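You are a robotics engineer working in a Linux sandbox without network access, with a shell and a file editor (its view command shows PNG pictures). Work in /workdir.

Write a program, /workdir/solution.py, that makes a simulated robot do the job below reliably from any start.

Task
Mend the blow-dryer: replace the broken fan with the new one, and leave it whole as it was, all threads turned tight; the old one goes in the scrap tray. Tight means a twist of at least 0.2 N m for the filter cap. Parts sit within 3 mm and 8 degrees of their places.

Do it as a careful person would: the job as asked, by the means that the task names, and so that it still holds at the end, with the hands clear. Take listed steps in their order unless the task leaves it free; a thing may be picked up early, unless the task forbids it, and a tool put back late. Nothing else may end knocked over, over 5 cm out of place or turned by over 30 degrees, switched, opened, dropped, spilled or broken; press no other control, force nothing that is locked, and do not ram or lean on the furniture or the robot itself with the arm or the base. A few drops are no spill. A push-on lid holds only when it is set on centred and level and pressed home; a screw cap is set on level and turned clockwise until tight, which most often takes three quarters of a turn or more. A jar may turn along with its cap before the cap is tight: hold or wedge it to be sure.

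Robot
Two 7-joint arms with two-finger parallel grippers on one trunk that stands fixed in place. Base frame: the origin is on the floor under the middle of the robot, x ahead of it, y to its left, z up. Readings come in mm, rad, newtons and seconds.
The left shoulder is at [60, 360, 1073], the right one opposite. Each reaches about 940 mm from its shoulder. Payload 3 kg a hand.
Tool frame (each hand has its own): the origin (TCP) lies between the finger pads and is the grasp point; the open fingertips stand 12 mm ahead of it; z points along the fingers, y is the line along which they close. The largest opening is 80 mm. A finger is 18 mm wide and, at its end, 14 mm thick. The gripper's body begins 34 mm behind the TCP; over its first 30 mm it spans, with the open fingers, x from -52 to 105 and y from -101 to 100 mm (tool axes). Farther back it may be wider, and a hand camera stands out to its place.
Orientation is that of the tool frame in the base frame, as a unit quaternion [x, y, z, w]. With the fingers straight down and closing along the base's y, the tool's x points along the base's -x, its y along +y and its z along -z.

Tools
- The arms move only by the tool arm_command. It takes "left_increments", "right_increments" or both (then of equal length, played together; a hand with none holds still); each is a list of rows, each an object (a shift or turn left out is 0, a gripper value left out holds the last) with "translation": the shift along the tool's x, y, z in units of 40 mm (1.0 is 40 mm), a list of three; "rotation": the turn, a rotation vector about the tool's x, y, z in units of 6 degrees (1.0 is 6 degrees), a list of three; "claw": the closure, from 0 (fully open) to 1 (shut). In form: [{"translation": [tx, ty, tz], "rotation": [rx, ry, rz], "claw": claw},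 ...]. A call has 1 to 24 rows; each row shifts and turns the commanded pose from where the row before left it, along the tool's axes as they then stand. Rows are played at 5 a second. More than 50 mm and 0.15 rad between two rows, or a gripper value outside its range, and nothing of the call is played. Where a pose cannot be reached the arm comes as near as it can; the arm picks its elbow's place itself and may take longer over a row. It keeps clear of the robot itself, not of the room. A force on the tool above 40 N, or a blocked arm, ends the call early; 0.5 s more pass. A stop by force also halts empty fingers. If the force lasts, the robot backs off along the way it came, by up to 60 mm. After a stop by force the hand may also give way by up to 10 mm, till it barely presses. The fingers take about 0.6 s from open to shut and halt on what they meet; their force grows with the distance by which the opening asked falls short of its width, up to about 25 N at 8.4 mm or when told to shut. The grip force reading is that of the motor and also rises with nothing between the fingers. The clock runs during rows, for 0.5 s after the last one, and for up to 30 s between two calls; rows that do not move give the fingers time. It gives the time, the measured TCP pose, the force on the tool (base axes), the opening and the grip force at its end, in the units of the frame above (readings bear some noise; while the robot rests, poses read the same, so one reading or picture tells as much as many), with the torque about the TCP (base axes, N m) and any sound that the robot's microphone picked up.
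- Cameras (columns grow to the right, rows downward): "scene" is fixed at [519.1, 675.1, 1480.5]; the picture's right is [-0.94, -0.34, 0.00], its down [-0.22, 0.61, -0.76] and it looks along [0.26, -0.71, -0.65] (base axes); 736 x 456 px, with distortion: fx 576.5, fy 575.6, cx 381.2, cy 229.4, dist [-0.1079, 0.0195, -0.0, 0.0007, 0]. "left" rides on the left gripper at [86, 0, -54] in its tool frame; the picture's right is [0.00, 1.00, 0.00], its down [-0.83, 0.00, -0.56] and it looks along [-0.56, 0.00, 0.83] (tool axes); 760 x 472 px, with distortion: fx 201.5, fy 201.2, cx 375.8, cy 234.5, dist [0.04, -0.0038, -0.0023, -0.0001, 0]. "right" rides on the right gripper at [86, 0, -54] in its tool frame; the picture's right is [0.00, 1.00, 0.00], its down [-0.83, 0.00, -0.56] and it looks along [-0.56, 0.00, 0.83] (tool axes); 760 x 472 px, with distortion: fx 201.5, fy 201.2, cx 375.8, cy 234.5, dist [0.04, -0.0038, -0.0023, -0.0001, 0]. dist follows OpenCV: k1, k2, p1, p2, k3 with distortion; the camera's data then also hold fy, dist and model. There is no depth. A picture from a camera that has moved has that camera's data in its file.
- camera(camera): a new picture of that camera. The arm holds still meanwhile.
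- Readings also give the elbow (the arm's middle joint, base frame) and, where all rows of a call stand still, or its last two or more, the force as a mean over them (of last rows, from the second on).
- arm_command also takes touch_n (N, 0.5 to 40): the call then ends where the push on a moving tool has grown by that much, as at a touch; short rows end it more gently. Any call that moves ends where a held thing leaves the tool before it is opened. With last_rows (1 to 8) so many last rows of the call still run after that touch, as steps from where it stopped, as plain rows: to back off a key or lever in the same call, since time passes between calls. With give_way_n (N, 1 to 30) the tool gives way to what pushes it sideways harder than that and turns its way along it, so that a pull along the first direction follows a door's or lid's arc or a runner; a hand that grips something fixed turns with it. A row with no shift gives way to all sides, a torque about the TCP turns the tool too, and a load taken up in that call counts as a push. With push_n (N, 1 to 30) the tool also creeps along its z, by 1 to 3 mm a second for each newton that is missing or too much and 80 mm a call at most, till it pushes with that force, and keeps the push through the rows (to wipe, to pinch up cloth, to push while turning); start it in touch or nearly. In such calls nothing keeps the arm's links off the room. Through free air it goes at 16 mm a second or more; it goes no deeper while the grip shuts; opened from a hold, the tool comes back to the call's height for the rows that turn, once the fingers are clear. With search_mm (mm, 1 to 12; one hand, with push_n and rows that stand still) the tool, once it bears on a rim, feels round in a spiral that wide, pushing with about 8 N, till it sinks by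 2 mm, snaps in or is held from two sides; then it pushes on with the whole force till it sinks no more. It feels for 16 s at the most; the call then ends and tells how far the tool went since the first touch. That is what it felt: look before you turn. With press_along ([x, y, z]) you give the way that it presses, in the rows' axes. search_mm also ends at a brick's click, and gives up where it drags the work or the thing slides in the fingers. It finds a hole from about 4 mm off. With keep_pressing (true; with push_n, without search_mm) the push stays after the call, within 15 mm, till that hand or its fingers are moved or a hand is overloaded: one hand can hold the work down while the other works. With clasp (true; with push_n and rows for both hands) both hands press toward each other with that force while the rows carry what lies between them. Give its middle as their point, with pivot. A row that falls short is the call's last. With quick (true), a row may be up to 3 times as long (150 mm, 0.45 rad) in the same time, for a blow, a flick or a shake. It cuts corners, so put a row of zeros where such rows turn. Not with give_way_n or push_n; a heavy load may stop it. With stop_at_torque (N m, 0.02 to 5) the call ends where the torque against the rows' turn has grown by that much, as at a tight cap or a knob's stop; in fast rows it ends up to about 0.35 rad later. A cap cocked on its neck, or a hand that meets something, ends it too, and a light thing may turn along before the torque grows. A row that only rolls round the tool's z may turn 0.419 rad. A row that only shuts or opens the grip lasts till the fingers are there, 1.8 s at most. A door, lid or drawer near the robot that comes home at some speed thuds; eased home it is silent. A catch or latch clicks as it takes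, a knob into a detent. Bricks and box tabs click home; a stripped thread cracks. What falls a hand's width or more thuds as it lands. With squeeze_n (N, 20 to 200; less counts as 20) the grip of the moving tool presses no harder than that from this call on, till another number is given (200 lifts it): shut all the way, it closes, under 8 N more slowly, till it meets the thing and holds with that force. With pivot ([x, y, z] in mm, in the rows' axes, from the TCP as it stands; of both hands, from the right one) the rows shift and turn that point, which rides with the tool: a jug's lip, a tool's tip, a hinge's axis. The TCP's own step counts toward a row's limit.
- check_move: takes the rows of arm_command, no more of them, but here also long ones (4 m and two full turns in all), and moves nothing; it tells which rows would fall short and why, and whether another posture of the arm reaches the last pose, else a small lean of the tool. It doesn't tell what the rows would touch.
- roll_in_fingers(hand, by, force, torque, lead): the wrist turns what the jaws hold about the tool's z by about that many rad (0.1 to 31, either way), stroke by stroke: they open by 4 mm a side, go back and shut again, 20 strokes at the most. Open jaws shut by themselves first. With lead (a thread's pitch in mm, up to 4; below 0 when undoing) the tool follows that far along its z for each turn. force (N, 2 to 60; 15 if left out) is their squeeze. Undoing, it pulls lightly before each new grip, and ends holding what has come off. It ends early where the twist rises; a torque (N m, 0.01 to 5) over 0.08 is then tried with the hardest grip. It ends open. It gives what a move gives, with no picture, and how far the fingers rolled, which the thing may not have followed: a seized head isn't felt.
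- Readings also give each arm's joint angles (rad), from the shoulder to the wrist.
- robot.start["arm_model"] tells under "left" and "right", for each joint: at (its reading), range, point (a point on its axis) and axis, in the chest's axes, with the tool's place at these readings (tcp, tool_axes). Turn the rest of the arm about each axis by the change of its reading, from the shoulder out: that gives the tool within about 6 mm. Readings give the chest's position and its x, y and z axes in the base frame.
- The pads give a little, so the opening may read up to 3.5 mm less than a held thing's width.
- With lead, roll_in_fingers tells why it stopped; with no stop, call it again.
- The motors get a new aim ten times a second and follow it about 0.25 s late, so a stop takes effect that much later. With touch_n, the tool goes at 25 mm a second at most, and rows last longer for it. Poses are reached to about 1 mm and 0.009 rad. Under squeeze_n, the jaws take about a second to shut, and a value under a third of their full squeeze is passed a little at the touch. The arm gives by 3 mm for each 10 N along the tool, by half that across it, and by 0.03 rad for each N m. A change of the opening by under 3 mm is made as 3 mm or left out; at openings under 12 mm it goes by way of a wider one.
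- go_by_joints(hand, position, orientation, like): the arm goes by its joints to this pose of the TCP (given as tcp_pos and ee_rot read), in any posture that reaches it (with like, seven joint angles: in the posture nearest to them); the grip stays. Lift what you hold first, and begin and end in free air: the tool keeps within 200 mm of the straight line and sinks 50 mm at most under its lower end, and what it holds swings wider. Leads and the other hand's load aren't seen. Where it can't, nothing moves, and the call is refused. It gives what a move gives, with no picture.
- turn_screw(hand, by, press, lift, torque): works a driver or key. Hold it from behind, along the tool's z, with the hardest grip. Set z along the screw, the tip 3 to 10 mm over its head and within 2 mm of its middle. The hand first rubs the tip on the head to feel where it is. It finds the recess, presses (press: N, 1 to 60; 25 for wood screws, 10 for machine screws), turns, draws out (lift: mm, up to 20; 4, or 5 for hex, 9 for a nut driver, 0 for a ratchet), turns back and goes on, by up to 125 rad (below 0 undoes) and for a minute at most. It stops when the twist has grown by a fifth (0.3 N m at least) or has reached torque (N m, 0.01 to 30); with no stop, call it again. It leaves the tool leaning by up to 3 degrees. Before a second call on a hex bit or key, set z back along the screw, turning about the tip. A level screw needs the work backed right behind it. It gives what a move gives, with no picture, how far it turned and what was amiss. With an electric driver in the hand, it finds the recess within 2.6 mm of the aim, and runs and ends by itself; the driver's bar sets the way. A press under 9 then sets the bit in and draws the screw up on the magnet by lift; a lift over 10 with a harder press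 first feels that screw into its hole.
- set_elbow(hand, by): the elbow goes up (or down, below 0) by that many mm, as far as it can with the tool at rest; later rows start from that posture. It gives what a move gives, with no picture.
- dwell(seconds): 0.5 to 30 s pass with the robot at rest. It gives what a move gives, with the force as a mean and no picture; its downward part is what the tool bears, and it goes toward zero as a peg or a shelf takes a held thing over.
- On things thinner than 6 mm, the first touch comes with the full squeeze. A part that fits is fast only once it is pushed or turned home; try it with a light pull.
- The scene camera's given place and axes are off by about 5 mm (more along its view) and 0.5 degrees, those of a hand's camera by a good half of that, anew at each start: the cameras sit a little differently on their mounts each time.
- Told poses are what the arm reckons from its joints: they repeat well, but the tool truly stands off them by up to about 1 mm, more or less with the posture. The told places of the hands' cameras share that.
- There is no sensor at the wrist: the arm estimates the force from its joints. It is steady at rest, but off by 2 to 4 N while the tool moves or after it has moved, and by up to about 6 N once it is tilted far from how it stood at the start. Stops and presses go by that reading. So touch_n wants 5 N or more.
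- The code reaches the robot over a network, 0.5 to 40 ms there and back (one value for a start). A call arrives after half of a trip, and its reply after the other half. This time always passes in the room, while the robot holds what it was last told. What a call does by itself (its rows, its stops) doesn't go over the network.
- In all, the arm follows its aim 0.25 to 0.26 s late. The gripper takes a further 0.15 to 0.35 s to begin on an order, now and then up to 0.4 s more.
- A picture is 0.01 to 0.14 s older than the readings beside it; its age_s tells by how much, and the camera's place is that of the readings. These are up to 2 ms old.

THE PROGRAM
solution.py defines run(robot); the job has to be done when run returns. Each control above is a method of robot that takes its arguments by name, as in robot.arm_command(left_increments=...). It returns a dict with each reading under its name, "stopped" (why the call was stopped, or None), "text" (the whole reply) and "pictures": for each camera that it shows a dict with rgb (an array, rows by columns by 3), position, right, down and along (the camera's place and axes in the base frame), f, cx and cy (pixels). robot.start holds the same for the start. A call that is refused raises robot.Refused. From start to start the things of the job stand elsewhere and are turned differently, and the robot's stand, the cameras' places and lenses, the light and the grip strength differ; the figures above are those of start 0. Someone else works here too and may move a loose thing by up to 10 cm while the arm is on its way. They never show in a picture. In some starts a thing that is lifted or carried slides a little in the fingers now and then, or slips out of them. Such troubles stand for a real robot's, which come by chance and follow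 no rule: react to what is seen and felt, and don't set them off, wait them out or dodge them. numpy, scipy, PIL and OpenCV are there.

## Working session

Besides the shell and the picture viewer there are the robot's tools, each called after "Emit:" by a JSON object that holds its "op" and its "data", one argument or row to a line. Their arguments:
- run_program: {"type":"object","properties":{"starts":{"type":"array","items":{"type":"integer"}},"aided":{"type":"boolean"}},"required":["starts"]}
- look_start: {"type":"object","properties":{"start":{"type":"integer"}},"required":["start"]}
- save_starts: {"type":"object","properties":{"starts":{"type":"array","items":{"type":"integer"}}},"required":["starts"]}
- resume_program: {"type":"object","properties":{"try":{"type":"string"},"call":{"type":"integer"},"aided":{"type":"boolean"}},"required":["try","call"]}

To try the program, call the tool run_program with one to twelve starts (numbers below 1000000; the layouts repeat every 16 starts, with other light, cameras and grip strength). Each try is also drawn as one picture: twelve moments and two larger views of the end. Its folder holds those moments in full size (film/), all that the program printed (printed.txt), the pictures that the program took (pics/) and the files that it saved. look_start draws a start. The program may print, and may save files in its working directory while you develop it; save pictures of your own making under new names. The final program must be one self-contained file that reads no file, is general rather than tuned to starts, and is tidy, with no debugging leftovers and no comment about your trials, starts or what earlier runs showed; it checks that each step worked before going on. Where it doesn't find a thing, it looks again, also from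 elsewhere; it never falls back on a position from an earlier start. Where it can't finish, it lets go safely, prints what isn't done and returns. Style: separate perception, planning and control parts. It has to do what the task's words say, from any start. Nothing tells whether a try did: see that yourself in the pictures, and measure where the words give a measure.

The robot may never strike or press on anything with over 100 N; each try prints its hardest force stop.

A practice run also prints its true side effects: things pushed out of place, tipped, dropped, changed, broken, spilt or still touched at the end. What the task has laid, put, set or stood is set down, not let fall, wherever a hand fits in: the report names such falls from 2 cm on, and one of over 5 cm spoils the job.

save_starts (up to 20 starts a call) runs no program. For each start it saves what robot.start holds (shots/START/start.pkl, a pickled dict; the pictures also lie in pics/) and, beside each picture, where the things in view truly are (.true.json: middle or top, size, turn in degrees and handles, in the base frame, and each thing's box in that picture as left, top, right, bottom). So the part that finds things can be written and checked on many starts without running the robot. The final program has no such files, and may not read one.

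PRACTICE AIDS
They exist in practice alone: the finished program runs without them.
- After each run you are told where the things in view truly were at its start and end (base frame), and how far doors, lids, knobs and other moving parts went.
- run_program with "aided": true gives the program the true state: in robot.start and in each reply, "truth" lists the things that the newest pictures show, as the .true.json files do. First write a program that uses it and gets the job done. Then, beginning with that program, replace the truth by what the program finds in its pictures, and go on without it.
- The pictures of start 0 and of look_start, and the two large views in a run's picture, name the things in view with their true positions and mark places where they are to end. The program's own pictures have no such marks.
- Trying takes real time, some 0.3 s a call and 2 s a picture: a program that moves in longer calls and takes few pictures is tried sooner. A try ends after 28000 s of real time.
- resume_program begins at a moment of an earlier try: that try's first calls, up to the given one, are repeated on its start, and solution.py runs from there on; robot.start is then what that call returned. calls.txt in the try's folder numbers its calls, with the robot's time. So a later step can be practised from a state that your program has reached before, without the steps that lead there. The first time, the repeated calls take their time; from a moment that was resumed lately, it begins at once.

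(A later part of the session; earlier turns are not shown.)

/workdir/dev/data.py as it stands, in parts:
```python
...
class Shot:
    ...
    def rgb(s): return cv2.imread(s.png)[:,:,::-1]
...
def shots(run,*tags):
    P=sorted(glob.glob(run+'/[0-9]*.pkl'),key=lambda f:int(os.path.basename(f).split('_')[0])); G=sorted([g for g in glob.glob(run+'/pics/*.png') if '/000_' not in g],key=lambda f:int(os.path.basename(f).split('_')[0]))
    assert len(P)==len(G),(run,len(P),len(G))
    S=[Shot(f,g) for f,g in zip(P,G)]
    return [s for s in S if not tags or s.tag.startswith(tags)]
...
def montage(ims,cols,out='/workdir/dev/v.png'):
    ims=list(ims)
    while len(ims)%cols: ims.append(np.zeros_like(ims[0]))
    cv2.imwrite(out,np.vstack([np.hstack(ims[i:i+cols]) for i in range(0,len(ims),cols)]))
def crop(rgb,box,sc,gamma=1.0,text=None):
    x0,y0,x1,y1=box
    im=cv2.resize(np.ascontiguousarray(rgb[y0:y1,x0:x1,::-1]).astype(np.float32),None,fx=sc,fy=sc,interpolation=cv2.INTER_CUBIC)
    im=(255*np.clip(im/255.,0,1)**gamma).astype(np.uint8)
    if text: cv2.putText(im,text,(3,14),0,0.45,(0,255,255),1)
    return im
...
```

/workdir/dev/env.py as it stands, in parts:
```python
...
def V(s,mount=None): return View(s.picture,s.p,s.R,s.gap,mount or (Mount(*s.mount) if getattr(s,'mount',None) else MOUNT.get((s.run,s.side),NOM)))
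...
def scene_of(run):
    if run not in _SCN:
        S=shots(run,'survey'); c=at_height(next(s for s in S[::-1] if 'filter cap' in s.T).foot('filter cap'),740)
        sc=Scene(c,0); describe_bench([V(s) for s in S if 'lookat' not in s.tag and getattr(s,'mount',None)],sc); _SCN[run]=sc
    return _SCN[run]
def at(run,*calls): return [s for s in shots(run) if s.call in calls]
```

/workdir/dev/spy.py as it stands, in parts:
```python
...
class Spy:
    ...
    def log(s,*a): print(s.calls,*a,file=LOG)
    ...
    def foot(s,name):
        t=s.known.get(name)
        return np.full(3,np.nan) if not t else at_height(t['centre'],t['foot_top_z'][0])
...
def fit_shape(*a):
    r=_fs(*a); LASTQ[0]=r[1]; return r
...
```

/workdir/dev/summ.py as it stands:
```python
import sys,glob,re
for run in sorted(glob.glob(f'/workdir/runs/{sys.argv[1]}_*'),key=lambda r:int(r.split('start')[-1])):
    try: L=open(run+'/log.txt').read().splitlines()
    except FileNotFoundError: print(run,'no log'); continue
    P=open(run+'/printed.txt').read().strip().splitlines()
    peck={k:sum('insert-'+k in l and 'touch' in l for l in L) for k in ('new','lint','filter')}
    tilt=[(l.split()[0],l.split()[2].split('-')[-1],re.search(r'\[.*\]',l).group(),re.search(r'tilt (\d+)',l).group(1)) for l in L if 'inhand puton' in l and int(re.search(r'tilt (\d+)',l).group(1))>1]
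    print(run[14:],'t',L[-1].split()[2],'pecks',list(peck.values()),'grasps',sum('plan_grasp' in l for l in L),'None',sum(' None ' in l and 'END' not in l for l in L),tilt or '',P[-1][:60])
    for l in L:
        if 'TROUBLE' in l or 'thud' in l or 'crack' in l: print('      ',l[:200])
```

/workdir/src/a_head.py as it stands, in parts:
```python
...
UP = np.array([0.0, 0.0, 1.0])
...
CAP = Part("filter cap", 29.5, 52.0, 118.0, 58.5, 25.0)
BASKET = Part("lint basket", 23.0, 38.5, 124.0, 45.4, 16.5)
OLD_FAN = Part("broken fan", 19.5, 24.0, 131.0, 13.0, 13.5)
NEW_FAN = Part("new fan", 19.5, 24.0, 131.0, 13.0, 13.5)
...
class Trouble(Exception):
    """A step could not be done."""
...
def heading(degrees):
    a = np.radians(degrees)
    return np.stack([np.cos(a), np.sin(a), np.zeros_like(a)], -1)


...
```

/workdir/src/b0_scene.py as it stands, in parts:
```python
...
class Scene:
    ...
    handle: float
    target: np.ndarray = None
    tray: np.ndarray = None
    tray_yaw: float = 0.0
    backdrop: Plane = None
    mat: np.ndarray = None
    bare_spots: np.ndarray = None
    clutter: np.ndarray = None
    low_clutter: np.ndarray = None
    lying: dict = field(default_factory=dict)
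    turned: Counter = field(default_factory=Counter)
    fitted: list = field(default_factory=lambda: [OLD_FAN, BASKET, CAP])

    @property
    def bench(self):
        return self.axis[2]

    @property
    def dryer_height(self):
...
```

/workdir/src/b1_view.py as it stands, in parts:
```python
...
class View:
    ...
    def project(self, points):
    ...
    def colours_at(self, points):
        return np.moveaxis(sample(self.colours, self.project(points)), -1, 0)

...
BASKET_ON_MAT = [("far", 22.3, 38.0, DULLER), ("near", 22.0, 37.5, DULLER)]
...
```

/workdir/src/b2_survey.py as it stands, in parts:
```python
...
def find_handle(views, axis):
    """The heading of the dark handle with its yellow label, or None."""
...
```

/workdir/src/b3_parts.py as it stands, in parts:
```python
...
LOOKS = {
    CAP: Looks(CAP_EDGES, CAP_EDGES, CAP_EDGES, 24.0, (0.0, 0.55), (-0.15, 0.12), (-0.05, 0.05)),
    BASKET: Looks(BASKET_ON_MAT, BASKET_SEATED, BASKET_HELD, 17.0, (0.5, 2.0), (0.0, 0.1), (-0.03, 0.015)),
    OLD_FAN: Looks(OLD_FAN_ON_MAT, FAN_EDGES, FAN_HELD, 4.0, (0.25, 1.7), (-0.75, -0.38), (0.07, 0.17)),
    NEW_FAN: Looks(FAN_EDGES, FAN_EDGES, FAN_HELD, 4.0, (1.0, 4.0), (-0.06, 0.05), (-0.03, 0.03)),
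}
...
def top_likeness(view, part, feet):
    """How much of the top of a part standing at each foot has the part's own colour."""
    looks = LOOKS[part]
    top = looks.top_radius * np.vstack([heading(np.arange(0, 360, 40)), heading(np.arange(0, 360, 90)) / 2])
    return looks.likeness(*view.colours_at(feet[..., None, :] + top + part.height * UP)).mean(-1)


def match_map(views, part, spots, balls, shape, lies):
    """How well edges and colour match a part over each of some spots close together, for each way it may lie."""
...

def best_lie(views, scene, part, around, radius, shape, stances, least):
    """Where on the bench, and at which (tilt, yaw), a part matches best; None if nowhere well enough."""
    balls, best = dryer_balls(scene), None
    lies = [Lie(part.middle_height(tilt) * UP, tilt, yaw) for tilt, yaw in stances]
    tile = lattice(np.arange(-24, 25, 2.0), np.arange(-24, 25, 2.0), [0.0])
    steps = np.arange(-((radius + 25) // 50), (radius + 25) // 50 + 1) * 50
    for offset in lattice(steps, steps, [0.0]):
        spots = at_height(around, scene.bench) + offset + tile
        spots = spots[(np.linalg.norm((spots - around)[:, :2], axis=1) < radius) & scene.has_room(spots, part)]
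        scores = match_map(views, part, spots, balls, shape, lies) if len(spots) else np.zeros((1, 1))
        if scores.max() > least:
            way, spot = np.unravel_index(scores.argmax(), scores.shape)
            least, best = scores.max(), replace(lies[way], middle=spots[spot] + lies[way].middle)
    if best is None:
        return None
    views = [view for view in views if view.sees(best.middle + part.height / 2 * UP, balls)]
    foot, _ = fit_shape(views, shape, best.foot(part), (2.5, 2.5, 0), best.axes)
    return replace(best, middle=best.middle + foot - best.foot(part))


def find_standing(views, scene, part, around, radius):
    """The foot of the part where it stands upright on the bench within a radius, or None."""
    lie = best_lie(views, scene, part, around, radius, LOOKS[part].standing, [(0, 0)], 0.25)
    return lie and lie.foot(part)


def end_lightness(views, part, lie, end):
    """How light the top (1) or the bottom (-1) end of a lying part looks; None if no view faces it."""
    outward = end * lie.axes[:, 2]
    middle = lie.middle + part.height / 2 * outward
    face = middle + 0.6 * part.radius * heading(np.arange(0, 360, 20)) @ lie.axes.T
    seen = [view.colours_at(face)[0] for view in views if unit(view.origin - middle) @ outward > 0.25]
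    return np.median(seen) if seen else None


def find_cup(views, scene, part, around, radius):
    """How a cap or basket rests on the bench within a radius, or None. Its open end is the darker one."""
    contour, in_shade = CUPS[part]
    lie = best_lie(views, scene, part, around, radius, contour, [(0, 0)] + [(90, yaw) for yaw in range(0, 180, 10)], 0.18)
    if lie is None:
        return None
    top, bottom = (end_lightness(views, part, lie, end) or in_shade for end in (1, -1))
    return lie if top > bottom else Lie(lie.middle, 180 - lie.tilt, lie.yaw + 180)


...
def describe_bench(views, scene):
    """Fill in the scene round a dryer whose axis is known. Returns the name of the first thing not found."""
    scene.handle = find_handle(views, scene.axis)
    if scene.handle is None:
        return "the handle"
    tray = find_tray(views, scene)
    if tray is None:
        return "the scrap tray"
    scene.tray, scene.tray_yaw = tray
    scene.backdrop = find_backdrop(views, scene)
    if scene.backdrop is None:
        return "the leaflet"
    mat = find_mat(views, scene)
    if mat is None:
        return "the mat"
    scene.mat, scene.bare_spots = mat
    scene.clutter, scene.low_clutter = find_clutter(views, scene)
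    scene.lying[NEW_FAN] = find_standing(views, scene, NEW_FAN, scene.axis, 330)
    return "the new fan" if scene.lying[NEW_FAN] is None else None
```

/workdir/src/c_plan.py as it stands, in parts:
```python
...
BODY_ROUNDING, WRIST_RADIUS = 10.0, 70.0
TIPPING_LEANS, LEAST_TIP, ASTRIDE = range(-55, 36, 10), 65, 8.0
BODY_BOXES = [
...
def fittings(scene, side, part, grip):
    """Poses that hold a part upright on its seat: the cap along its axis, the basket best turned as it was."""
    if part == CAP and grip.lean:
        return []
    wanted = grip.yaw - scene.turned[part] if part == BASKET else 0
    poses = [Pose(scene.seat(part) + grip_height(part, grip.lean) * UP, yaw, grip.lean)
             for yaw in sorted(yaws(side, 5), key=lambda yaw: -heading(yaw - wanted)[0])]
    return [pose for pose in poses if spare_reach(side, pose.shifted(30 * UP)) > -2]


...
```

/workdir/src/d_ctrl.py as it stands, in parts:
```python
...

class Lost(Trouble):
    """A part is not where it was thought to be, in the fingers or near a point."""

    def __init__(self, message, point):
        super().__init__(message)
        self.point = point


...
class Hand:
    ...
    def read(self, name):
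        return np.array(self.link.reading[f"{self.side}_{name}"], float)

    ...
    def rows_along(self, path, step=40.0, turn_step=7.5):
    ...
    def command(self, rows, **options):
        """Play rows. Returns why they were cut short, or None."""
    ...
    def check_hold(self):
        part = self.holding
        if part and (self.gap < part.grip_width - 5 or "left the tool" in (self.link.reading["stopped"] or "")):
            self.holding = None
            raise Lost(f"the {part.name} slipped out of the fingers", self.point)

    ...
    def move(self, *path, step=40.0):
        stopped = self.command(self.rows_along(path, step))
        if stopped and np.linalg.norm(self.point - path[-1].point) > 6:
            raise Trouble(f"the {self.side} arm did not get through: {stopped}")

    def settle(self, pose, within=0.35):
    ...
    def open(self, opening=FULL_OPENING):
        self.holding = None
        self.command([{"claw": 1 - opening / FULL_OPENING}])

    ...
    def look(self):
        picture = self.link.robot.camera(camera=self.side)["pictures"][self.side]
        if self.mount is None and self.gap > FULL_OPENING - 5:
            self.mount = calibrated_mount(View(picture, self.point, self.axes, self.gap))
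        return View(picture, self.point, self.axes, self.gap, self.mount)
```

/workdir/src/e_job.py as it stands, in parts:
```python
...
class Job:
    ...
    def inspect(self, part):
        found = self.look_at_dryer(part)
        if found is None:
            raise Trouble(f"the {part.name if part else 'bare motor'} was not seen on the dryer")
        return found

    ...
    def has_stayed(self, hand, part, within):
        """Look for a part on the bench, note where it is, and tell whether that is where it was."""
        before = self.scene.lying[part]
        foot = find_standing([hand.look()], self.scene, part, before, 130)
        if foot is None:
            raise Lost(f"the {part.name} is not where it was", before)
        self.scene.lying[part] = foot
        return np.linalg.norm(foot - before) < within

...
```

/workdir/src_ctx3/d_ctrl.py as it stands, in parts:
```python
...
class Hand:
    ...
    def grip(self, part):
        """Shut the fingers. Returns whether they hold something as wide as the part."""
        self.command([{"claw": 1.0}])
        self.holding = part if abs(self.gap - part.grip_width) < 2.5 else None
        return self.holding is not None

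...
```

```bash
cd /workdir
for r in 022 024 025; do python dev/summ.py $r 2>/dev/null | grep -B1 -E "TROUBLE|thud" | cut -c1-170; done; grep -l THROW runs/029*/log.txt | while read f; do echo $f $(grep THROW $f); done
```

```text
022_start10 t 451.5 pecks [1, 1, 1] grasps 3 None 0  The blow-dryer is mended.
       38 TROUBLE the filter cap slipped out of the fingers
       58 TROUBLE the filter cap did not come off its thread
       72 TROUBLE the filter cap did not come off its thread
022_start11 t 749.2 pecks [1, 1, 68] grasps 8 None 1 [('222', 'filter', '[ 1.3 -0.6 11. ]', '180'), ('336', 'filter', '[ 0.9 -0.6 10.6]', '180'), ('469', 'filter', '[ 2. 
       192 TROUBLE the filter cap slipped out of the fingers
       309 TROUBLE the filter cap did not go in
       423 TROUBLE the filter cap did not go in
       440 TROUBLE the filter cap is not where it was
       557 TROUBLE the filter cap did not go in
--
022_start15 t 391.1 pecks [1, 1, 1] grasps 5 None 0  The blow-dryer is mended.
       191 TROUBLE the filter cap slipped out of the fingers
--
022_start19 t 393.4 pecks [1, 1, 1] grasps 4 None 0  The blow-dryer is mended.
       188 TROUBLE the fingers did not get hold of the filter cap
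--
022_start23 t 123.2 pecks [0, 0, 0] grasps 0 None 0  The left hand could not be cleared because the filter cap wa
       42 TROUBLE the filter cap was not felt to stand
025_start33 t 387.4 pecks [1, 1, 1] grasps 4 None 0  The blow-dryer is mended.
       187 TROUBLE the fingers did not get hold of the filter cap
025_start34 t 379.4 pecks [1, 1, 1] grasps 3 None 0  The blow-dryer is mended.
       40 TROUBLE the filter cap slipped out of the fingers
runs/029_start1/log.txt 159 THROW lint basket [-69.2 -39.5 213.3]
runs/029_start2/log.txt 82 THROW lint basket [-24.3 -16.1 229.1]
runs/029_start4/log.txt 44 THROW filter cap [-99.9 -60.4 198.1]
runs/029_start5/log.txt 57 THROW lint basket [-69.2 119.5 161.2]
runs/029_start6/log.txt 38 THROW filter cap [-63.6 -38. 230.2]
runs/029_start7/log.txt 39 THROW filter cap [-89.5 99.8 133.9]
runs/029_start8/log.txt 182 THROW filter cap [-99.8 -62.5 230.1]
runs/029_start9/log.txt 222 THROW filter cap [-99.9 -59.9 153. ]
```

```bash
cd /workdir; cat > dev/y1.py <<'E'
from env import *
S=at('/workdir/runs/029_start2',187,190,260,268)
montage([cv2.resize(s.rgb[:,:,::-1],None,fx=1,fy=1) for s in S],2)
E
cd dev; python y1.py; cat t_tip.py; awk '$1>=268 && $1<=280' ../runs/029_start1/log.txt | cut -c1-250
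```

```text
def around(job,part,mid,tag):
    SPY.log('STATE',tag,SPY.known[part.name])
    hand=job.use(sides_by_reach(mid)[0])
    for yaw in (0,-75,-150,60):
        yaw*=OUTWARD[hand.side]
        pose=within_reach(hand.side,Pose(at_height(mid,job.scene.bench+140)-25*heading(yaw),yaw))
        if obstacles(job.scene,part).room(hand.side,pose,80)<8: pose=pose.lifted_to(job.scene.bench+200); pose=within_reach(hand.side,pose)
        job.travel(hand,pose); hand.open(); hand.look()
def run(robot):
    global SPY
    SPY=Spy(robot); job=SPY.job=Job(SPY)
    try:
        job.survey(); job.set_aside(CAP); job.set_aside(BASKET)
        for part in (BASKET,):
            true=lambda: np.array(SPY.known[part.name]['centre'])
            job.tour(0)
            lie=Lie(true(),180,0); top=UP; over=True
            for k in range(7):
                job.scene.lying[part]=at_height(true(),740)
                job.tip(part,lie)
                h=min(job.hands.values(),key=lambda h:h.point[2]); g=h.grip
                top=h.axes@g.axes.T@top
                top=np.round(top[2])*UP if abs(top[2])>0.7 else unit(top*(1,1,0))
                h.look(); around(job,part,true(),top); job.tour(0)
                t=SPY.known[part.name]; print(part.name,k,h.side,g.yaw,g.lean,'top',top,t['centre'],t['yaw'],t['tilt'])
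                y=np.degrees(np.arctan2(top[1],top[0]))
                if top[2]<-.5: over=False
                if top[2]>.5 and not over: break
                lie=Lie(true(),180,0) if abs(top[2])>.5 else Lie(true(),90,y+180*over)
            job.scene.lying[part]=at_height(true(),740)
    except Exception: print(traceback.format_exc()[-700:])
268 find_standing lint basket [618.9 -48.8 738.7] err [-1.1  0.2 -1.3] tilt 0 q 0.32 0.0s
275 TROUBLE the lint basket slipped out of the fingers
276    | recover-lint ['stopped in row 1 (left hand): the held thing left the tool; the commanded pose is now the measured one'] left [618.6 -48.4 810.3] F[-1.4 -0.9  0.5]
276 TROUBLE the left arm did not get through: stopped in row 1 (left hand): the held thing left the tool; the commanded pose is now the measured one
```

View /workdir/dev/v.png

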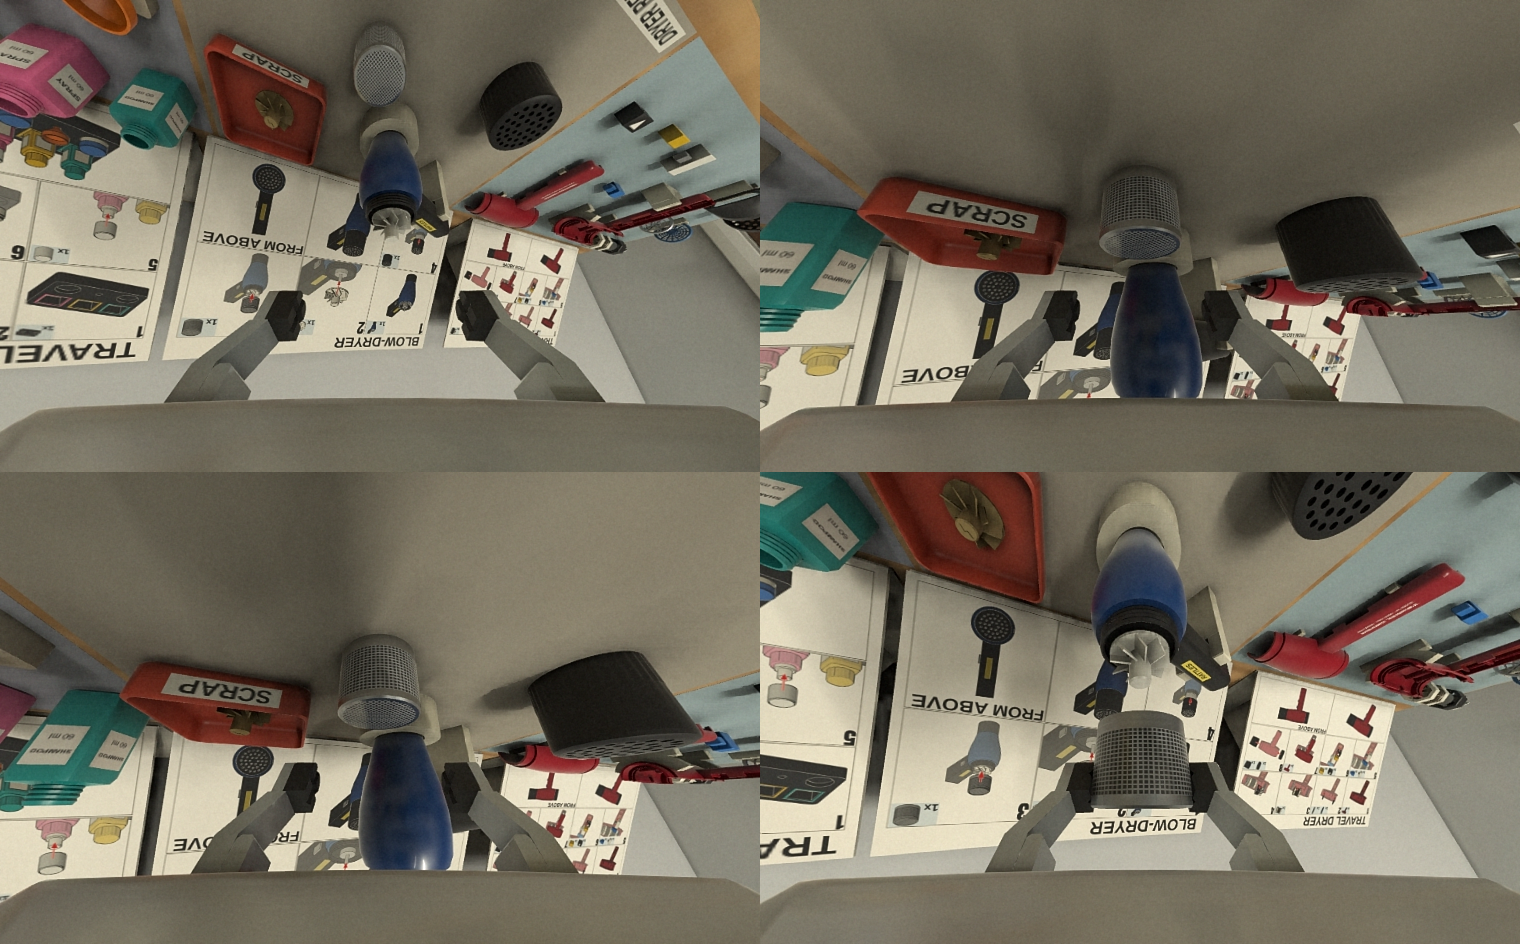

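```bash
cd /workdir/dev; cat > y2.py <<'E'
from env import *
for s in at('/workdir/runs/029_start2',187,190,225,260):
    v=V(s); f=s.foot('lint basket')
    top=17*np.vstack([heading(np.arange(0,360,40)),heading(np.arange(0,360,90))/2])
    c=v.colours_at(f+top+38.5*UP)
    print(s.call,'lik',top_likeness(v,BASKET,f),'\n',c, fit_shape([v],BASKET_ON_MAT,f+(1,1,0),(3,3,0)))
E
python y2.py
```

```text
187 lik 1.0 
 [[ 0.72  0.74  0.75  0.9   0.87  0.85  0.86  0.81  0.78  0.78  0.82  0.85  0.82]
 [ 0.05  0.07  0.07  0.05  0.05  0.05  0.06  0.04  0.    0.04  0.06  0.05  0.04]
 [-0.01 -0.02 -0.02 -0.01 -0.01 -0.01 -0.01 -0.01 -0.   -0.02 -0.01 -0.   -0.02]] (array([665.24,  18.68, 740.  ]), 0.38286117215103443)
190 lik 0.3340599 
 [[ 0.61  0.57  0.65  0.69  0.64  0.65  0.7   0.9   0.82  0.57  0.67  0.63  0.59]
 [ 0.13  0.15  0.14  0.11  0.12  0.12  0.05  0.    0.    0.14  0.14  0.13  0.12]
 [-0.02 -0.05 -0.03 -0.02 -0.03 -0.04 -0.02  0.01 -0.01 -0.03 -0.04 -0.03 -0.03]] (array([664.4 ,  17.97, 740.  ]), 0.37260558226545104)
225 lik 0.37276542 
 [[ 0.69  0.62  0.67  0.67  0.65  0.7   0.77  0.93  0.87  0.65  0.67  0.69  0.68]
 [ 0.12  0.15  0.14  0.13  0.13  0.12  0.06  0.01  0.    0.11  0.13  0.12  0.11]
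 [-0.04 -0.04 -0.03 -0.04 -0.02 -0.03 -0.01  0.   -0.01 -0.03 -0.03 -0.03 -0.03]] (array([664.67,  18.18, 740.  ]), 0.35980931595963495)
260 lik 0.72108966 
 [[ 0.68  0.65  0.77  0.82  0.83  0.67  0.86  0.83  0.86  0.62  0.73  0.67  0.84]
 [ 0.05  0.11  0.12  0.11  0.09  0.1  -0.02 -0.   -0.01  0.13  0.09  0.1   0.  ]
 [-0.   -0.03 -0.03 -0.02 -0.03 -0.03 -0.01 -0.01  0.   -0.02 -0.02 -0.02 -0.01]] (array([663.79,  17.95, 740.  ]), 0.38554494162958586)
```

```bash
cd /workdir; python - <<'E'
import re
p='src/b3_parts.py'; s=open(p).read()
s=s.replace("(0.5, 2.0), (0.0, 0.1), (-0.03, 0.015))","(0.5, 2.0), (0.0, 0.16), (-0.045, 0.015))")
open(p,'w').write(s)
E
cd dev; cat > reg1.py <<'E'
from env import *
import sys
runs=sorted(glob.glob('/workdir/runs/025_*')+glob.glob('/workdir/runs/029_*'))[int(sys.argv[1])::2]
for run in runs:
    sc=scene_of(run); out=[]
    S=shots(run)
    for s in S:
        if s.tag.endswith('hasstayed-lint'):
            f=s.foot('lint basket'); r=find_standing([V(s)],sc,BASKET,f+(30,-40,0),130)
            out.append('None' if r is None else '%.1f'%np.linalg.norm((r-f)[:2]))
    T=[V(s) for s in S if s.tag.startswith('survey-tour')]
    fp=find_cup(T,sc,BASKET,sc.axis,330)
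    print(run[-11:],out,'FP',fp and fp.middle-sc.axis,flush=True)
E
(python reg1.py 0 > /tmp/a.txt & python reg1.py 1 > /tmp/b.txt; wait); cat /tmp/a.txt /tmp/b.txt
```

```text
025_start23 ['0.5', '0.9', '0.9'] FP [-148.77 -221.45   23.  ]
025_start27 ['0.6', '0.4', '1.5'] FP [ -64.26 -213.87   23.  ]
025_start29 ['1.9', '2.0', '1.6'] FP [-147.24 -220.13   23.  ]
025_start31 ['0.2', '0.9', '0.4'] FP [-144.88 -222.68   23.  ]
025_start33 ['1.6', '1.7', '0.1'] FP [-148.65 -220.44   23.  ]
025_start35 ['0.1', '0.8', '0.5'] FP [-148.08 -221.62   23.  ]
/029_start1 ['1.7', '2.3', '2.0', '3.0', '2.1', '2.3', '13.0', '3.1', '3.2', '2.3'] FP [-147.74 -220.07   23.  ]
/029_start4 ['1.2', '0.2', '0.8'] FP [-163.63 -219.1    23.  ]
/029_start6 ['0.7', '0.6', '0.6'] FP [-146.77 -220.66   23.  ]
/029_start8 ['1.6', '2.4', '0.1'] FP [-147.58 -220.56   23.  ]
025_start26 ['1.4', '1.4', '1.2'] FP [ -77.51 -221.82   23.  ]
025_start28 ['1.1', '0.4', '42.6', '2.6', '0.9', '0.6'] FP [-145.93 -221.43   23.  ]
025_start30 ['1.3', '2.5', '1.5'] FP [ -63.06 -214.75   23.  ]
025_start32 ['0.7', '0.6', '0.9'] FP [-147.99 -220.23   23.  ]
025_start34 ['1.6', '1.1', '2.2'] FP [-148.81 -221.16   23.  ]
025_start36 ['0.8', '0.7', '0.7'] FP [-148.09 -220.53   23.  ]
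/029_start2 ['0.7', '0.6', '0.9', '0.4', '0.5', '1.2', '0.4', '1.0'] FP [ -63.78 -224.05   19.25]
/029_start5 ['0.8', '0.8'] FP [-147.55 -219.37   23.  ]
/029_start7 ['1.4', '0.7', '0.7'] FP [-147.71 -221.67   23.  ]
/029_start9 ['1.4', '0.2', '1.6'] FP [-162.76 -220.12   23.  ]
```

```bash
cd /workdir/dev; cat > reg2.py <<'E'
from env import *
import env,sys
old=replace(LOOKS[BASKET],blue=(0,.1),green=(-.03,.015)); new=LOOKS[BASKET]
BEST=[0]
mm=env.match_map
def match_map2(*a):
    r=mm(*a); BEST[0]=max(BEST[0],r.max()); return r
env.match_map=match_map2
def sc_(f,*a):
    BEST[0]=0; r=f(*a); return r,round(float(BEST[0]),2)
for run in ['029_start1','025_start28','029_start2','029_start5'][int(sys.argv[1])::2]:
    run='/workdir/runs/'+run
    sc=scene_of(run); S=shots(run)
    for name,L in (('old',old),('new',new)):
        env.LOOKS[BASKET]=L; out=[]
        for s in S:
            if s.tag.endswith('hasstayed-lint'):
                f=s.foot('lint basket'); r,q=sc_(find_standing,[V(s)],sc,BASKET,f+(30,-40,0),130)
                out.append((s.call,'None' if r is None else '%.1f'%np.linalg.norm((r-f)[:2]),q))
        T=[V(s) for s in S if s.tag.startswith('survey-tour')]
        fp,q=sc_(find_cup,T,sc,BASKET,sc.axis,330)
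        print(run[-11:],name,out,'FP',fp and fp.middle-sc.axis,q,flush=True)
        T=[s for s in S if 'search-tour-lint' in s.tag]
        for i in range(0,len(T),6):
            fp,q=sc_(find_cup,[V(s) for s in T[i:i+6]],sc,BASKET,sc.axis,330)
            print('    search',T[i].call,fp and (fp.middle-T[i+5].T['lint basket']['centre'],fp.tilt),q)
E
(python reg2.py 0 > /tmp/a.txt 2>&1 & python reg2.py 1 > /tmp/b.txt 2>&1; wait); cat /tmp/a.txt /tmp/b.txt
```

```text
/029_start1 old [(63, '1.7', 0.43), (146, '2.3', 0.4), (149, '2.0', 0.43), (265, '3.0', 0.39), (268, '2.1', 0.45), (309, '2.3', 0.39), (312, '13.0', 0.27), (315, '3.1', 0.38), (318, '3.2', 0.42), (321, '2.3', 0.49)] FP [ -67.2  -222.88   19.25] 0.22
    search 184 (array([-1.39,  0.97,  0.25]), 180) 0.3
    search 281 (array([-0.38,  0.44,  0.25]), 0) 0.38
/029_start1 new [(63, '1.7', 0.43), (146, '2.3', 0.4), (149, '2.0', 0.43), (265, '3.0', 0.39), (268, '2.1', 0.45), (309, '2.3', 0.39), (312, '13.0', 0.27), (315, '3.1', 0.38), (318, '3.2', 0.42), (321, '2.3', 0.49)] FP [-147.74 -220.07   23.  ] 0.37
    search 184 (array([ -74.93, -172.4 ,    4.  ]), 90) 0.37
    search 281 (array([-0.38,  0.44,  0.25]), 0) 0.38
/029_start2 old [(187, '0.7', 0.4), (190, 'None', 0.18), (222, '0.9', 0.4), (225, 'None', 0.17), (257, '0.5', 0.39), (260, '1.2', 0.34), (307, '0.4', 0.43), (310, '1.0', 0.38)] FP [ -73.45 -221.41   23.  ] 0.27
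    search 89 (array([ 1.27, -0.75,  0.25]), 0) 0.39
    search 195 (array([ 1.5 , -0.55,  0.25]), 0) 0.37
    search 230 (array([ 0.97, -0.52,  0.25]), 0) 0.38
    search 279 (array([ 1.15, -0.34,  0.25]), 0) 0.39
/029_start2 new [(187, '0.7', 0.4), (190, '0.6', 0.5), (222, '0.9', 0.4), (225, '0.4', 0.46), (257, '0.5', 0.39), (260, '1.2', 0.46), (307, '0.4', 0.43), (310, '1.0', 0.38)] FP [ -63.78 -224.05   19.25] 0.38
    search 89 (array([ 1.27, -0.75,  0.25]), 0) 0.39
    search 195 (array([ -84.38, -170.32,    4.  ]), 90) 0.38
    search 230 (array([ 0.97, -0.52,  0.25]), 0) 0.38
    search 279 (array([ 1.15, -0.34,  0.25]), 0) 0.39
025_start28 old [(69, '1.1', 0.41), (151, '0.4', 0.44), (154, '42.6', 0.36), (157, '2.6', 0.38), (160, '0.9', 0.41), (163, '0.6', 0.44)] FP None 0.09
025_start28 new [(69, '1.1', 0.41), (151, '0.4', 0.44), (154, '42.6', 0.36), (157, '2.6', 0.38), (160, '0.9', 0.41), (163, '0.6', 0.44)] FP [-145.93 -221.43   23.  ] 0.36
/029_start5 old [(165, '0.8', 0.41), (168, '0.8', 0.39)] FP [ -66.55 -220.32   23.  ] 0.19
    search 64 (array([-1.95,  1.33,  0.25]), 0) 0.34
/029_start5 new [(165, '0.8', 0.41), (168, '0.8', 0.39)] FP [-147.55 -219.37   23.  ] 0.37
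    search 64 (array([  -6.07, -339.16,    4.  ]), 90) 0.36
```

```bash
cd /workdir; python - <<'E'
p='src/b3_parts.py'; s=open(p).read()
s=s.replace("(0.5, 2.0), (0.0, 0.16), (-0.045, 0.015))","(0.5, 2.0), (0.0, 0.1), (-0.03, 0.015))")
s=s.replace('''def best_lie(views, scene, part, around, radius, shape, stances, least):
    """Where on the bench, and at which (tilt, yaw), a part matches best; None if nowhere well enough."""
''','''def best_lie(views, scene, part, around, radius, shape, stances, least, earlier=()):
    """Where on the bench, and at which (tilt, yaw), a part matches best; None if nowhere well enough.

    What matches as well in earlier views, taken before the part came there, does not count.
    """
''')
s=s.replace('''        if scores.max() > least:
            way, spot''','''        if earlier and scores.max() > least:
            scores -= np.maximum(match_map(earlier, part, spots, balls, shape, lies), 0)
        if scores.max() > least:
            way, spot''')
s=s.replace('''    lie = best_lie(views, scene, part, around, radius, LOOKS[part].standing, [(0, 0)], 0.25)
    return lie and lie.foot(part)
''','''    lie = best_lie(views, scene, part, around, radius, LOOKS[part].standing, [(0, 0)], 0.25)
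    return lie and lie.foot(part)


def find_again(view, scene, part):
    """The foot of a standing part near its known place, or None. In that very place its edges are proof enough."""
    foot = find_standing([view], scene, part, scene.lying[part], 130)
    if foot is not None:
        return foot
    foot, match = fit_shape([view], LOOKS[part].standing, scene.lying[part], (3, 3, 0))
    return foot if match > 0.28 else None
''')
s=s.replace('''    lie = best_lie(views, scene, part, around, radius, contour, [(0, 0)] + [(90, yaw) for yaw in range(0, 180, 10)], 0.18)
''','''    stances = [(0, 0)] + [(90, yaw) for yaw in range(0, 180, 10)]
    lie = best_lie(views, scene, part, around, radius, contour, stances, 0.18, scene.first_views)
''')
s=s.replace('''    scene.handle = find_handle(views, scene.axis)
''','''    scene.first_views = views
    scene.handle = find_handle(views, scene.axis)
''')
open(p,'w').write(s)
p='src/b0_scene.py'; s=open(p).read()
s=s.replace('''    low_clutter: np.ndarray = None
''','''    low_clutter: np.ndarray = None
    first_views: list = None
''')
open(p,'w').write(s)
p='src/e_job.py'; s=open(p).read()
s=s.replace("foot = find_standing([hand.look()], self.scene, part, before, 130)","foot = find_again(hand.look(), self.scene, part)")
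s=s.replace('''            raise Trouble(f"the {part.name if part else 'bare motor'} was not seen on the dryer")''','''            raise Lost(f"the {part.name if part else 'bare motor'} was not seen on the dryer", self.scene.axis)''')
open(p,'w').write(s)
p='src/d_ctrl.py'; s=open(p).read()
s=s.replace('''        stopped = self.command(self.rows_along(path, step))
        if stopped and np''','''        stopped = self.command(self.rows_along(path, step))
        if stopped and PART_GONE in stopped:
            stopped = self.command(self.rows_along(path, step))
        if stopped and np''')
s=s.replace('''or "left the tool" in (self''','''or PART_GONE in (self''')
s=s.replace('''class Lost(Trouble):''','''PART_GONE = "left the tool"


class Lost(Trouble):''')
open(p,'w').write(s)
p='src/c_plan.py'; s=open(p).read()
s=s.replace('''    if part == CAP and grip.lean:
        return []''','''    if abs(grip.lean) > MOST_LEAN.get(part, 90):
        return []''')
s=s.replace('''TIPPING_LEANS, LEAST''','''MOST_LEAN = {CAP: 0, BASKET: 15}
TIPPING_LEANS, LEAST''')
open(p,'w').write(s)
E
cd dev; cat > reg3.py <<'E'
from env import *
import env,sys
BEST=[0]
for run in sorted(glob.glob('/workdir/runs/029_*'))[int(sys.argv[1])::2]:
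    sc=scene_of(run); S=shots(run)
    for part,w in ((BASKET,'lint'),(CAP,'filter')):
        for key,n,rad in (('search-tour-',6,330),('lookround-',4,100)):
            T=[s for s in S if key+w in s.tag]
            for i in range(0,len(T),n):
                tr=next(s.T[part.name] for s in T[i:i+n][::-1] if part.name in s.T); t=time.process_time()
                fp=find_cup([V(s) for s in T[i:i+n]],sc,part,sc.axis if n==6 else np.array(tr['centre']),rad)
                print(run[-7:],w,key,T[i].call,fp and (fp.middle-tr['centre'],fp.tilt),tr['tilt'],'%.1fs'%(time.process_time()-t),flush=True)
    T=[V(s) for s in S if 'search-tour-filter' in s.tag][:6]
    if T and not any('setdown-lint' in l and int(l.split()[0])<[s for s in S if 'search-tour-filter' in s.tag][0].call for l in open(run+'/log.txt')): print('   FP',find_cup(T,sc,BASKET,sc.axis,330))
    # edge-only check on bare mat
    q=[]
    for s in S:
        if 'hasstayed' in s.tag:
            part={'lint':BASKET,'filter':CAP,'new':NEW_FAN,'broken':OLD_FAN}[s.tag.split('-')[-1]]
            for d in ((-60,0,0),(0,60,0),(0,-60,0),(15,0,0),(0,10,0)):
                q.append((round(fit_shape([V(s)],LOOKS[part].standing,s.foot(part.name)+d,(3,3,0))[1],2),part.name,d))
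    print('   worst empty',sorted(q)[-2:])
E
(python reg3.py 0 > /tmp/a.txt 2>&1 & python reg3.py 1 > /tmp/b.txt 2>&1; wait); cat /tmp/a.txt /tmp/b.txt
```

```text
_start1 lint search-tour- 184 (array([-1.39,  0.97,  0.25]), 180) 180 4.3s
_start1 lint search-tour- 281 (array([-0.38,  0.44,  0.25]), 0) 0 4.4s
_start1 lint lookround- 199 (array([-0.73,  0.47,  0.25]), 180) 180 0.7s
_start1 lint lookround- 223 (array([-0.24, -0.52,  0.  ]), 90) 90 0.9s
_start1 lint lookround- 252 (array([-0.94, -0.07,  0.25]), 0) 0 0.7s
_start1 lint lookround- 296 (array([-0.42,  0.3 ,  0.25]), 0) 0 0.7s
_start1 filter search-tour- 359 (array([-1.38,  1.15,  0.  ]), 0) 0 5.3s
_start1 filter lookround- 373 (array([-1.39,  1.41,  0.  ]), 0) 0 1.6s
   worst empty [(0.26, 'lint basket', (0, 10, 0)), (0.36, 'new fan', (0, 10, 0))]
_start4 filter search-tour- 51 (array([-0.24,  0.22,  0.  ]), 0) 0 5.4s
_start4 filter lookround- 65 (array([-0.31, -0.34,  0.  ]), 0) 0 1.1s
   FP None
   worst empty [(0.17, 'new fan', (0, 10, 0)), (0.2, 'filter cap', (0, 10, 0))]
_start6 filter search-tour- 45 (array([ 0.67, -0.57,  0.  ]), 0) 0 4.9s
_start6 filter search-tour- 227 (array([ 0.93, -1.29,  0.  ]), 0) 0 5.3s
_start6 filter lookround- 60 (array([-0.36, -0.4 ,  0.  ]), 0) 0 1.2s
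_start6 filter lookround- 241 (array([-0.97,  0.08,  0.  ]), 0) 0 1.6s
   FP None
   worst empty [(0.16, 'filter cap', (0, 10, 0)), (0.18, 'filter cap', (15, 0, 0))]
_start8 filter search-tour- 207 (array([ 0.46, -0.16, -0.5 ]), 90) 90 5.2s
_start8 filter lookround- 221 (array([-0.66, -0.74, -0.5 ]), 90) 90 1.3s
_start8 filter lookround- 251 (array([-0.33, -0.09,  0.  ]), 0) 0 1.3s
   worst empty [(0.24, 'lint basket', (0, 10, 0)), (0.25, 'new fan', (-60, 0, 0))]
_start2 lint search-tour- 89 (array([ 1.27, -0.75,  0.25]), 0) 0 6.8s
_start2 lint search-tour- 195 (array([ 1.5 , -0.55,  0.25]), 0) 0 7.4s
_start2 lint search-tour- 230 (array([ 0.97, -0.52,  0.25]), 0) 0 7.6s
_start2 lint search-tour- 279 (array([ 1.15, -0.34,  0.25]), 0) 0 7.1s
_start2 lint lookround- 103 (array([0.53, 0.8 , 0.25]), 0) 0 0.6s
_start2 lint lookround- 209 (array([0.36, 0.5 , 0.25]), 0) 0 0.6s
_start2 lint lookround- 244 (array([0.1 , 0.56, 0.25]), 0) 0 0.6s
_start2 lint lookround- 294 (array([-0.22,  1.21,  0.25]), 0) 0 0.7s
   worst empty [(0.17, 'filter cap', (0, 10, 0)), (0.2, 'filter cap', (15, 0, 0))]
_start5 lint search-tour- 64 (array([-1.95,  1.33,  0.25]), 0) 0 4.0s
_start5 lint lookround- 78 (array([0.12, 0.74, 0.25]), 0) 0 0.8s
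   worst empty [(0.19, 'broken fan', (0, -60, 0)), (0.19, 'filter cap', (15, 0, 0))]
_start7 filter search-tour- 46 (array([ 0.38, -1.3 ,  0.  ]), 0) 0 6.0s
_start7 filter lookround- 60 (array([-0.16, -0.59,  0.  ]), 0) 0 1.5s
   FP None
   worst empty [(0.15, 'new fan', (0, 10, 0)), (0.16, 'filter cap', (0, 10, 0))]
_start9 filter search-tour- 229 (array([-0.37,  0.15,  0.  ]), 0) 0 5.0s
_start9 filter lookround- 244 (array([-0.45,  0.92,  0.  ]), 0) 0 1.2s
   worst empty [(0.18, 'filter cap', (0, 10, 0)), (0.18, 'filter cap', (15, 0, 0))]
```

```bash
cd /workdir; for r in runs/027_* runs/028_*; do echo $r; tail -n 12 $r/printed.txt | cut -c1-170; done
```

```text
runs/027_start26
lint basket 2 left -105 -45 top [0. 0. 1.] [648.0, 51.0, 759.0] 35.0 0
Traceback (most recent call last):
  File "solution.py", line 1595, in run
    job.tip(part,lie)
    ~~~~~~~^^^^^^^^^^
  File "solution.py", line 1414, in tip
    hand.take(part, grip, fallen=True)
    ~~~~~~~~~^^^^^^^^^^^^^^^^^^^^^^^^^
  File "solution.py", line 1110, in take
    raise Lost(f"the fingers did not get hold of the {part.name}", self.point)
<run_path>.Lost: the fingers did not get hold of the lint basket

runs/027_start29
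  File "solution.py", line 1086, in touch_down
    touched = self.lower(pose.shifted(-10 * UP), step=4.0)
  File "solution.py", line 1080, in lower
    return bool(self.command(self.rows_along([pose], step), touch_n=force))
                ~~~~~~~~~~~~^^^^^^^^^^^^^^^^^^^^^^^^^^^^^^^^^^^^^^^^^^^^^^
  File "solution.py", line 1043, in command
    self.check_hold()
    ~~~~~~~~~~~~~~~^^
  File "solution.py", line 1052, in check_hold
    raise Lost(f"the {part.name} slipped out of the fingers", self.point)
<run_path>.Lost: the new fan slipped out of the fingers

runs/028_start29
lint basket 0 left -195 -45 top [0.9 0.3 0. ] [639.0, 169.0, 763.0] -69.0 90
lint basket 1 left 19.672561493161282 25 top [-0. -0. -1.] [659.0, 169.0, 759.0] 27.0 180
lint basket 2 left -195 -45 top [-0.9 -0.3 -0. ] [652.0, 182.0, 762.0] 113.0 90
lint basket 3 left 20.19063134352774 25 top [0. 0. 1.] [658.0, 167.0, 759.0] -55.0 0
runs/028_start30
lint basket 0 left -75 25 top [-0.9 -0.3  0. ] [638.0, 61.0, 763.0] -70.0 90
lint basket 1 left -160.0585185478743 25 top [-0. -0. -1.] [643.0, 61.0, 759.0] -12.0 180
lint basket 2 left -180 -45 top [-0.9 -0.3 -0. ] [654.0, 67.0, 763.0] -70.0 90
lint basket 3 left 20.22686544364933 25 top [0. 0. 1.] [644.0, 61.0, 759.0] 11.0 0
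```

```bash
cd /workdir
cd dev; cat > y3.py <<'E'
from env import *
ims=[]
for run,calls in (('029_start2',(160,167)),('029_start9',(112,123,159))):
    for s in at('/workdir/runs/'+run,*calls):
        v=V(s); u=v.project(np.array(s.T['new fan']['centre'])).astype(int)
        ims.append(crop(s.rgb,(u[0]-55,u[1]-50,u[0]+55,u[1]+50),4,0.8))
S=shots('/workdir/runs/027_start29'); print([(s.call,s.T.get('new fan',{}).get('tilt'),s.T.get('new fan',{}).get('centre')) for s in S][-6:])
montage(ims,3)
E
python y3.py; tail -n 8 ../runs/027_start29/log.txt | cut -c1-200; grep -i "fan" ../runs/027_start29/calls.txt | head -3; ls ../runs/027_start29
```

```text
[(447, 0, [644.0, 263.0, 752.0]), (449, 0, [644.0, 263.0, 752.0]), (451, 0, [644.0, 263.0, 752.0]), (454, 0, [644.0, 263.0, 752.0]), (456, 0, [644.0, 263.0, 752.0]), (458, 0, [644.0, 263.0, 752.0])]
372 STATE [0. 0. 1.] {'name': 'lint basket', 'centre': [667.0, 163.0, 759.0], 'size': [46.0, 46.0, 38.0], 'yaw': -99.0, 'tilt': 0, 'foot_top_z': [740.0, 778.0]}
415 plan_grasp new fan -> ('left', Pose(point=array([704.1, 247.3, 759.3]), yaw=np.int64(30), lean=25))
425 first_reachable left a bare spot -> Pose(point=array([645.7, 258.4, 758.6]), yaw=60, lean=25)
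428    | tip-setdown-new ['stopped in row 11 (left hand): touch, as far along as the tool got'] left [646.1 257.8 759.5] F[ 0.8 -1.5 -0.7]
431 STATE [0. 0. 1.] {'name': 'new fan', 'centre': [644.0, 263.0, 752.0], 'size': [39.0, 39.0, 24.0], 'yaw': -44.0, 'tilt': 0, 'foot_top_z': [740.0, 764.0]}
459 plan_grasp new fan -> ('left', Pose(point=array([642.3, 260.1, 759.3]), yaw=np.int64(60), lean=25))
467 first_reachable left a bare spot -> Pose(point=array([645.7, 258.4, 758.6]), yaw=60, lean=25)
470    | tip-setdown-new ['stopped in row 8 (left hand): the held thing left the tool; the commanded pose is now the measured one'] left [645.8 258.2 766.7] F[ 0.2 -0.5  1. ]
003_survey-.pkl
004_survey-.pkl
007_survey-tour-.pkl
009_survey-tour-.pkl
011_survey-tour-.pkl
014_survey-tour-.pkl
016_survey-tour-.pkl
018_survey-tour-.pkl
021_survey-inspect-lookatdryer-filter.pkl
024_survey-inspect-lookatdryer-filter.pkl
027_takeoff-inspect-lookatdryer-filter.pkl
030_takeoff-inspect-lookatdryer-filter.pkl
047_setaside-hasstayed-filter.pkl
050_takeoff-inspect-lookatdryer-lint.pkl
053_takeoff-inspect-lookatdryer-lint.pkl
069_setaside-hasstayed-lint.pkl
072_tour-.pkl
074_tour-.pkl
076_tour-.pkl
079_tour-.pkl
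081_tour-.pkl
083_tour-.pkl
101_.pkl
105_.pkl
108_.pkl
111_.pkl
115_.pkl
118_tour-.pkl
120_tour-.pkl
122_tour-.pkl
125_tour-.pkl
127_tour-.pkl
129_tour-.pkl
147_.pkl
151_.pkl
154_.pkl
157_.pkl
161_.pkl
164_tour-.pkl
166_tour-.pkl
168_tour-.pkl
171_tour-.pkl
173_tour-.pkl
175_tour-.pkl
193_.pkl
197_.pkl
200_.pkl
203_.pkl
207_.pkl
210_tour-.pkl
212_tour-.pkl
214_tour-.pkl
217_tour-.pkl
219_tour-.pkl
221_tour-.pkl
239_.pkl
243_.pkl
246_.pkl
249_.pkl
253_.pkl
256_tour-.pkl
258_tour-.pkl
260_tour-.pkl
263_tour-.pkl
265_tour-.pkl
267_tour-.pkl
284_.pkl
288_.pkl
291_.pkl
294_.pkl
298_.pkl
301_tour-.pkl
303_tour-.pkl
305_tour-.pkl
308_tour-.pkl
310_tour-.pkl
312_tour-.pkl
329_.pkl
333_.pkl
336_.pkl
339_.pkl
343_.pkl
346_tour-.pkl
348_tour-.pkl
350_tour-.pkl
353_tour-.pkl
355_tour-.pkl
357_tour-.pkl
372_.pkl
376_.pkl
379_.pkl
382_.pkl
386_.pkl
389_tour-.pkl
391_tour-.pkl
393_tour-.pkl
396_tour-.pkl
398_tour-.pkl
400_tour-.pkl
403_tour-.pkl
405_tour-.pkl
407_tour-.pkl
410_tour-.pkl
412_tour-.pkl
414_tour-.pkl
431_.pkl
434_.pkl
437_.pkl
440_.pkl
444_.pkl
447_tour-.pkl
449_tour-.pkl
451_tour-.pkl
454_tour-.pkl
456_tour-.pkl
458_tour-.pkl
calls.txt
film
film.png
log.txt
pics
printed.txt
solution.py
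```

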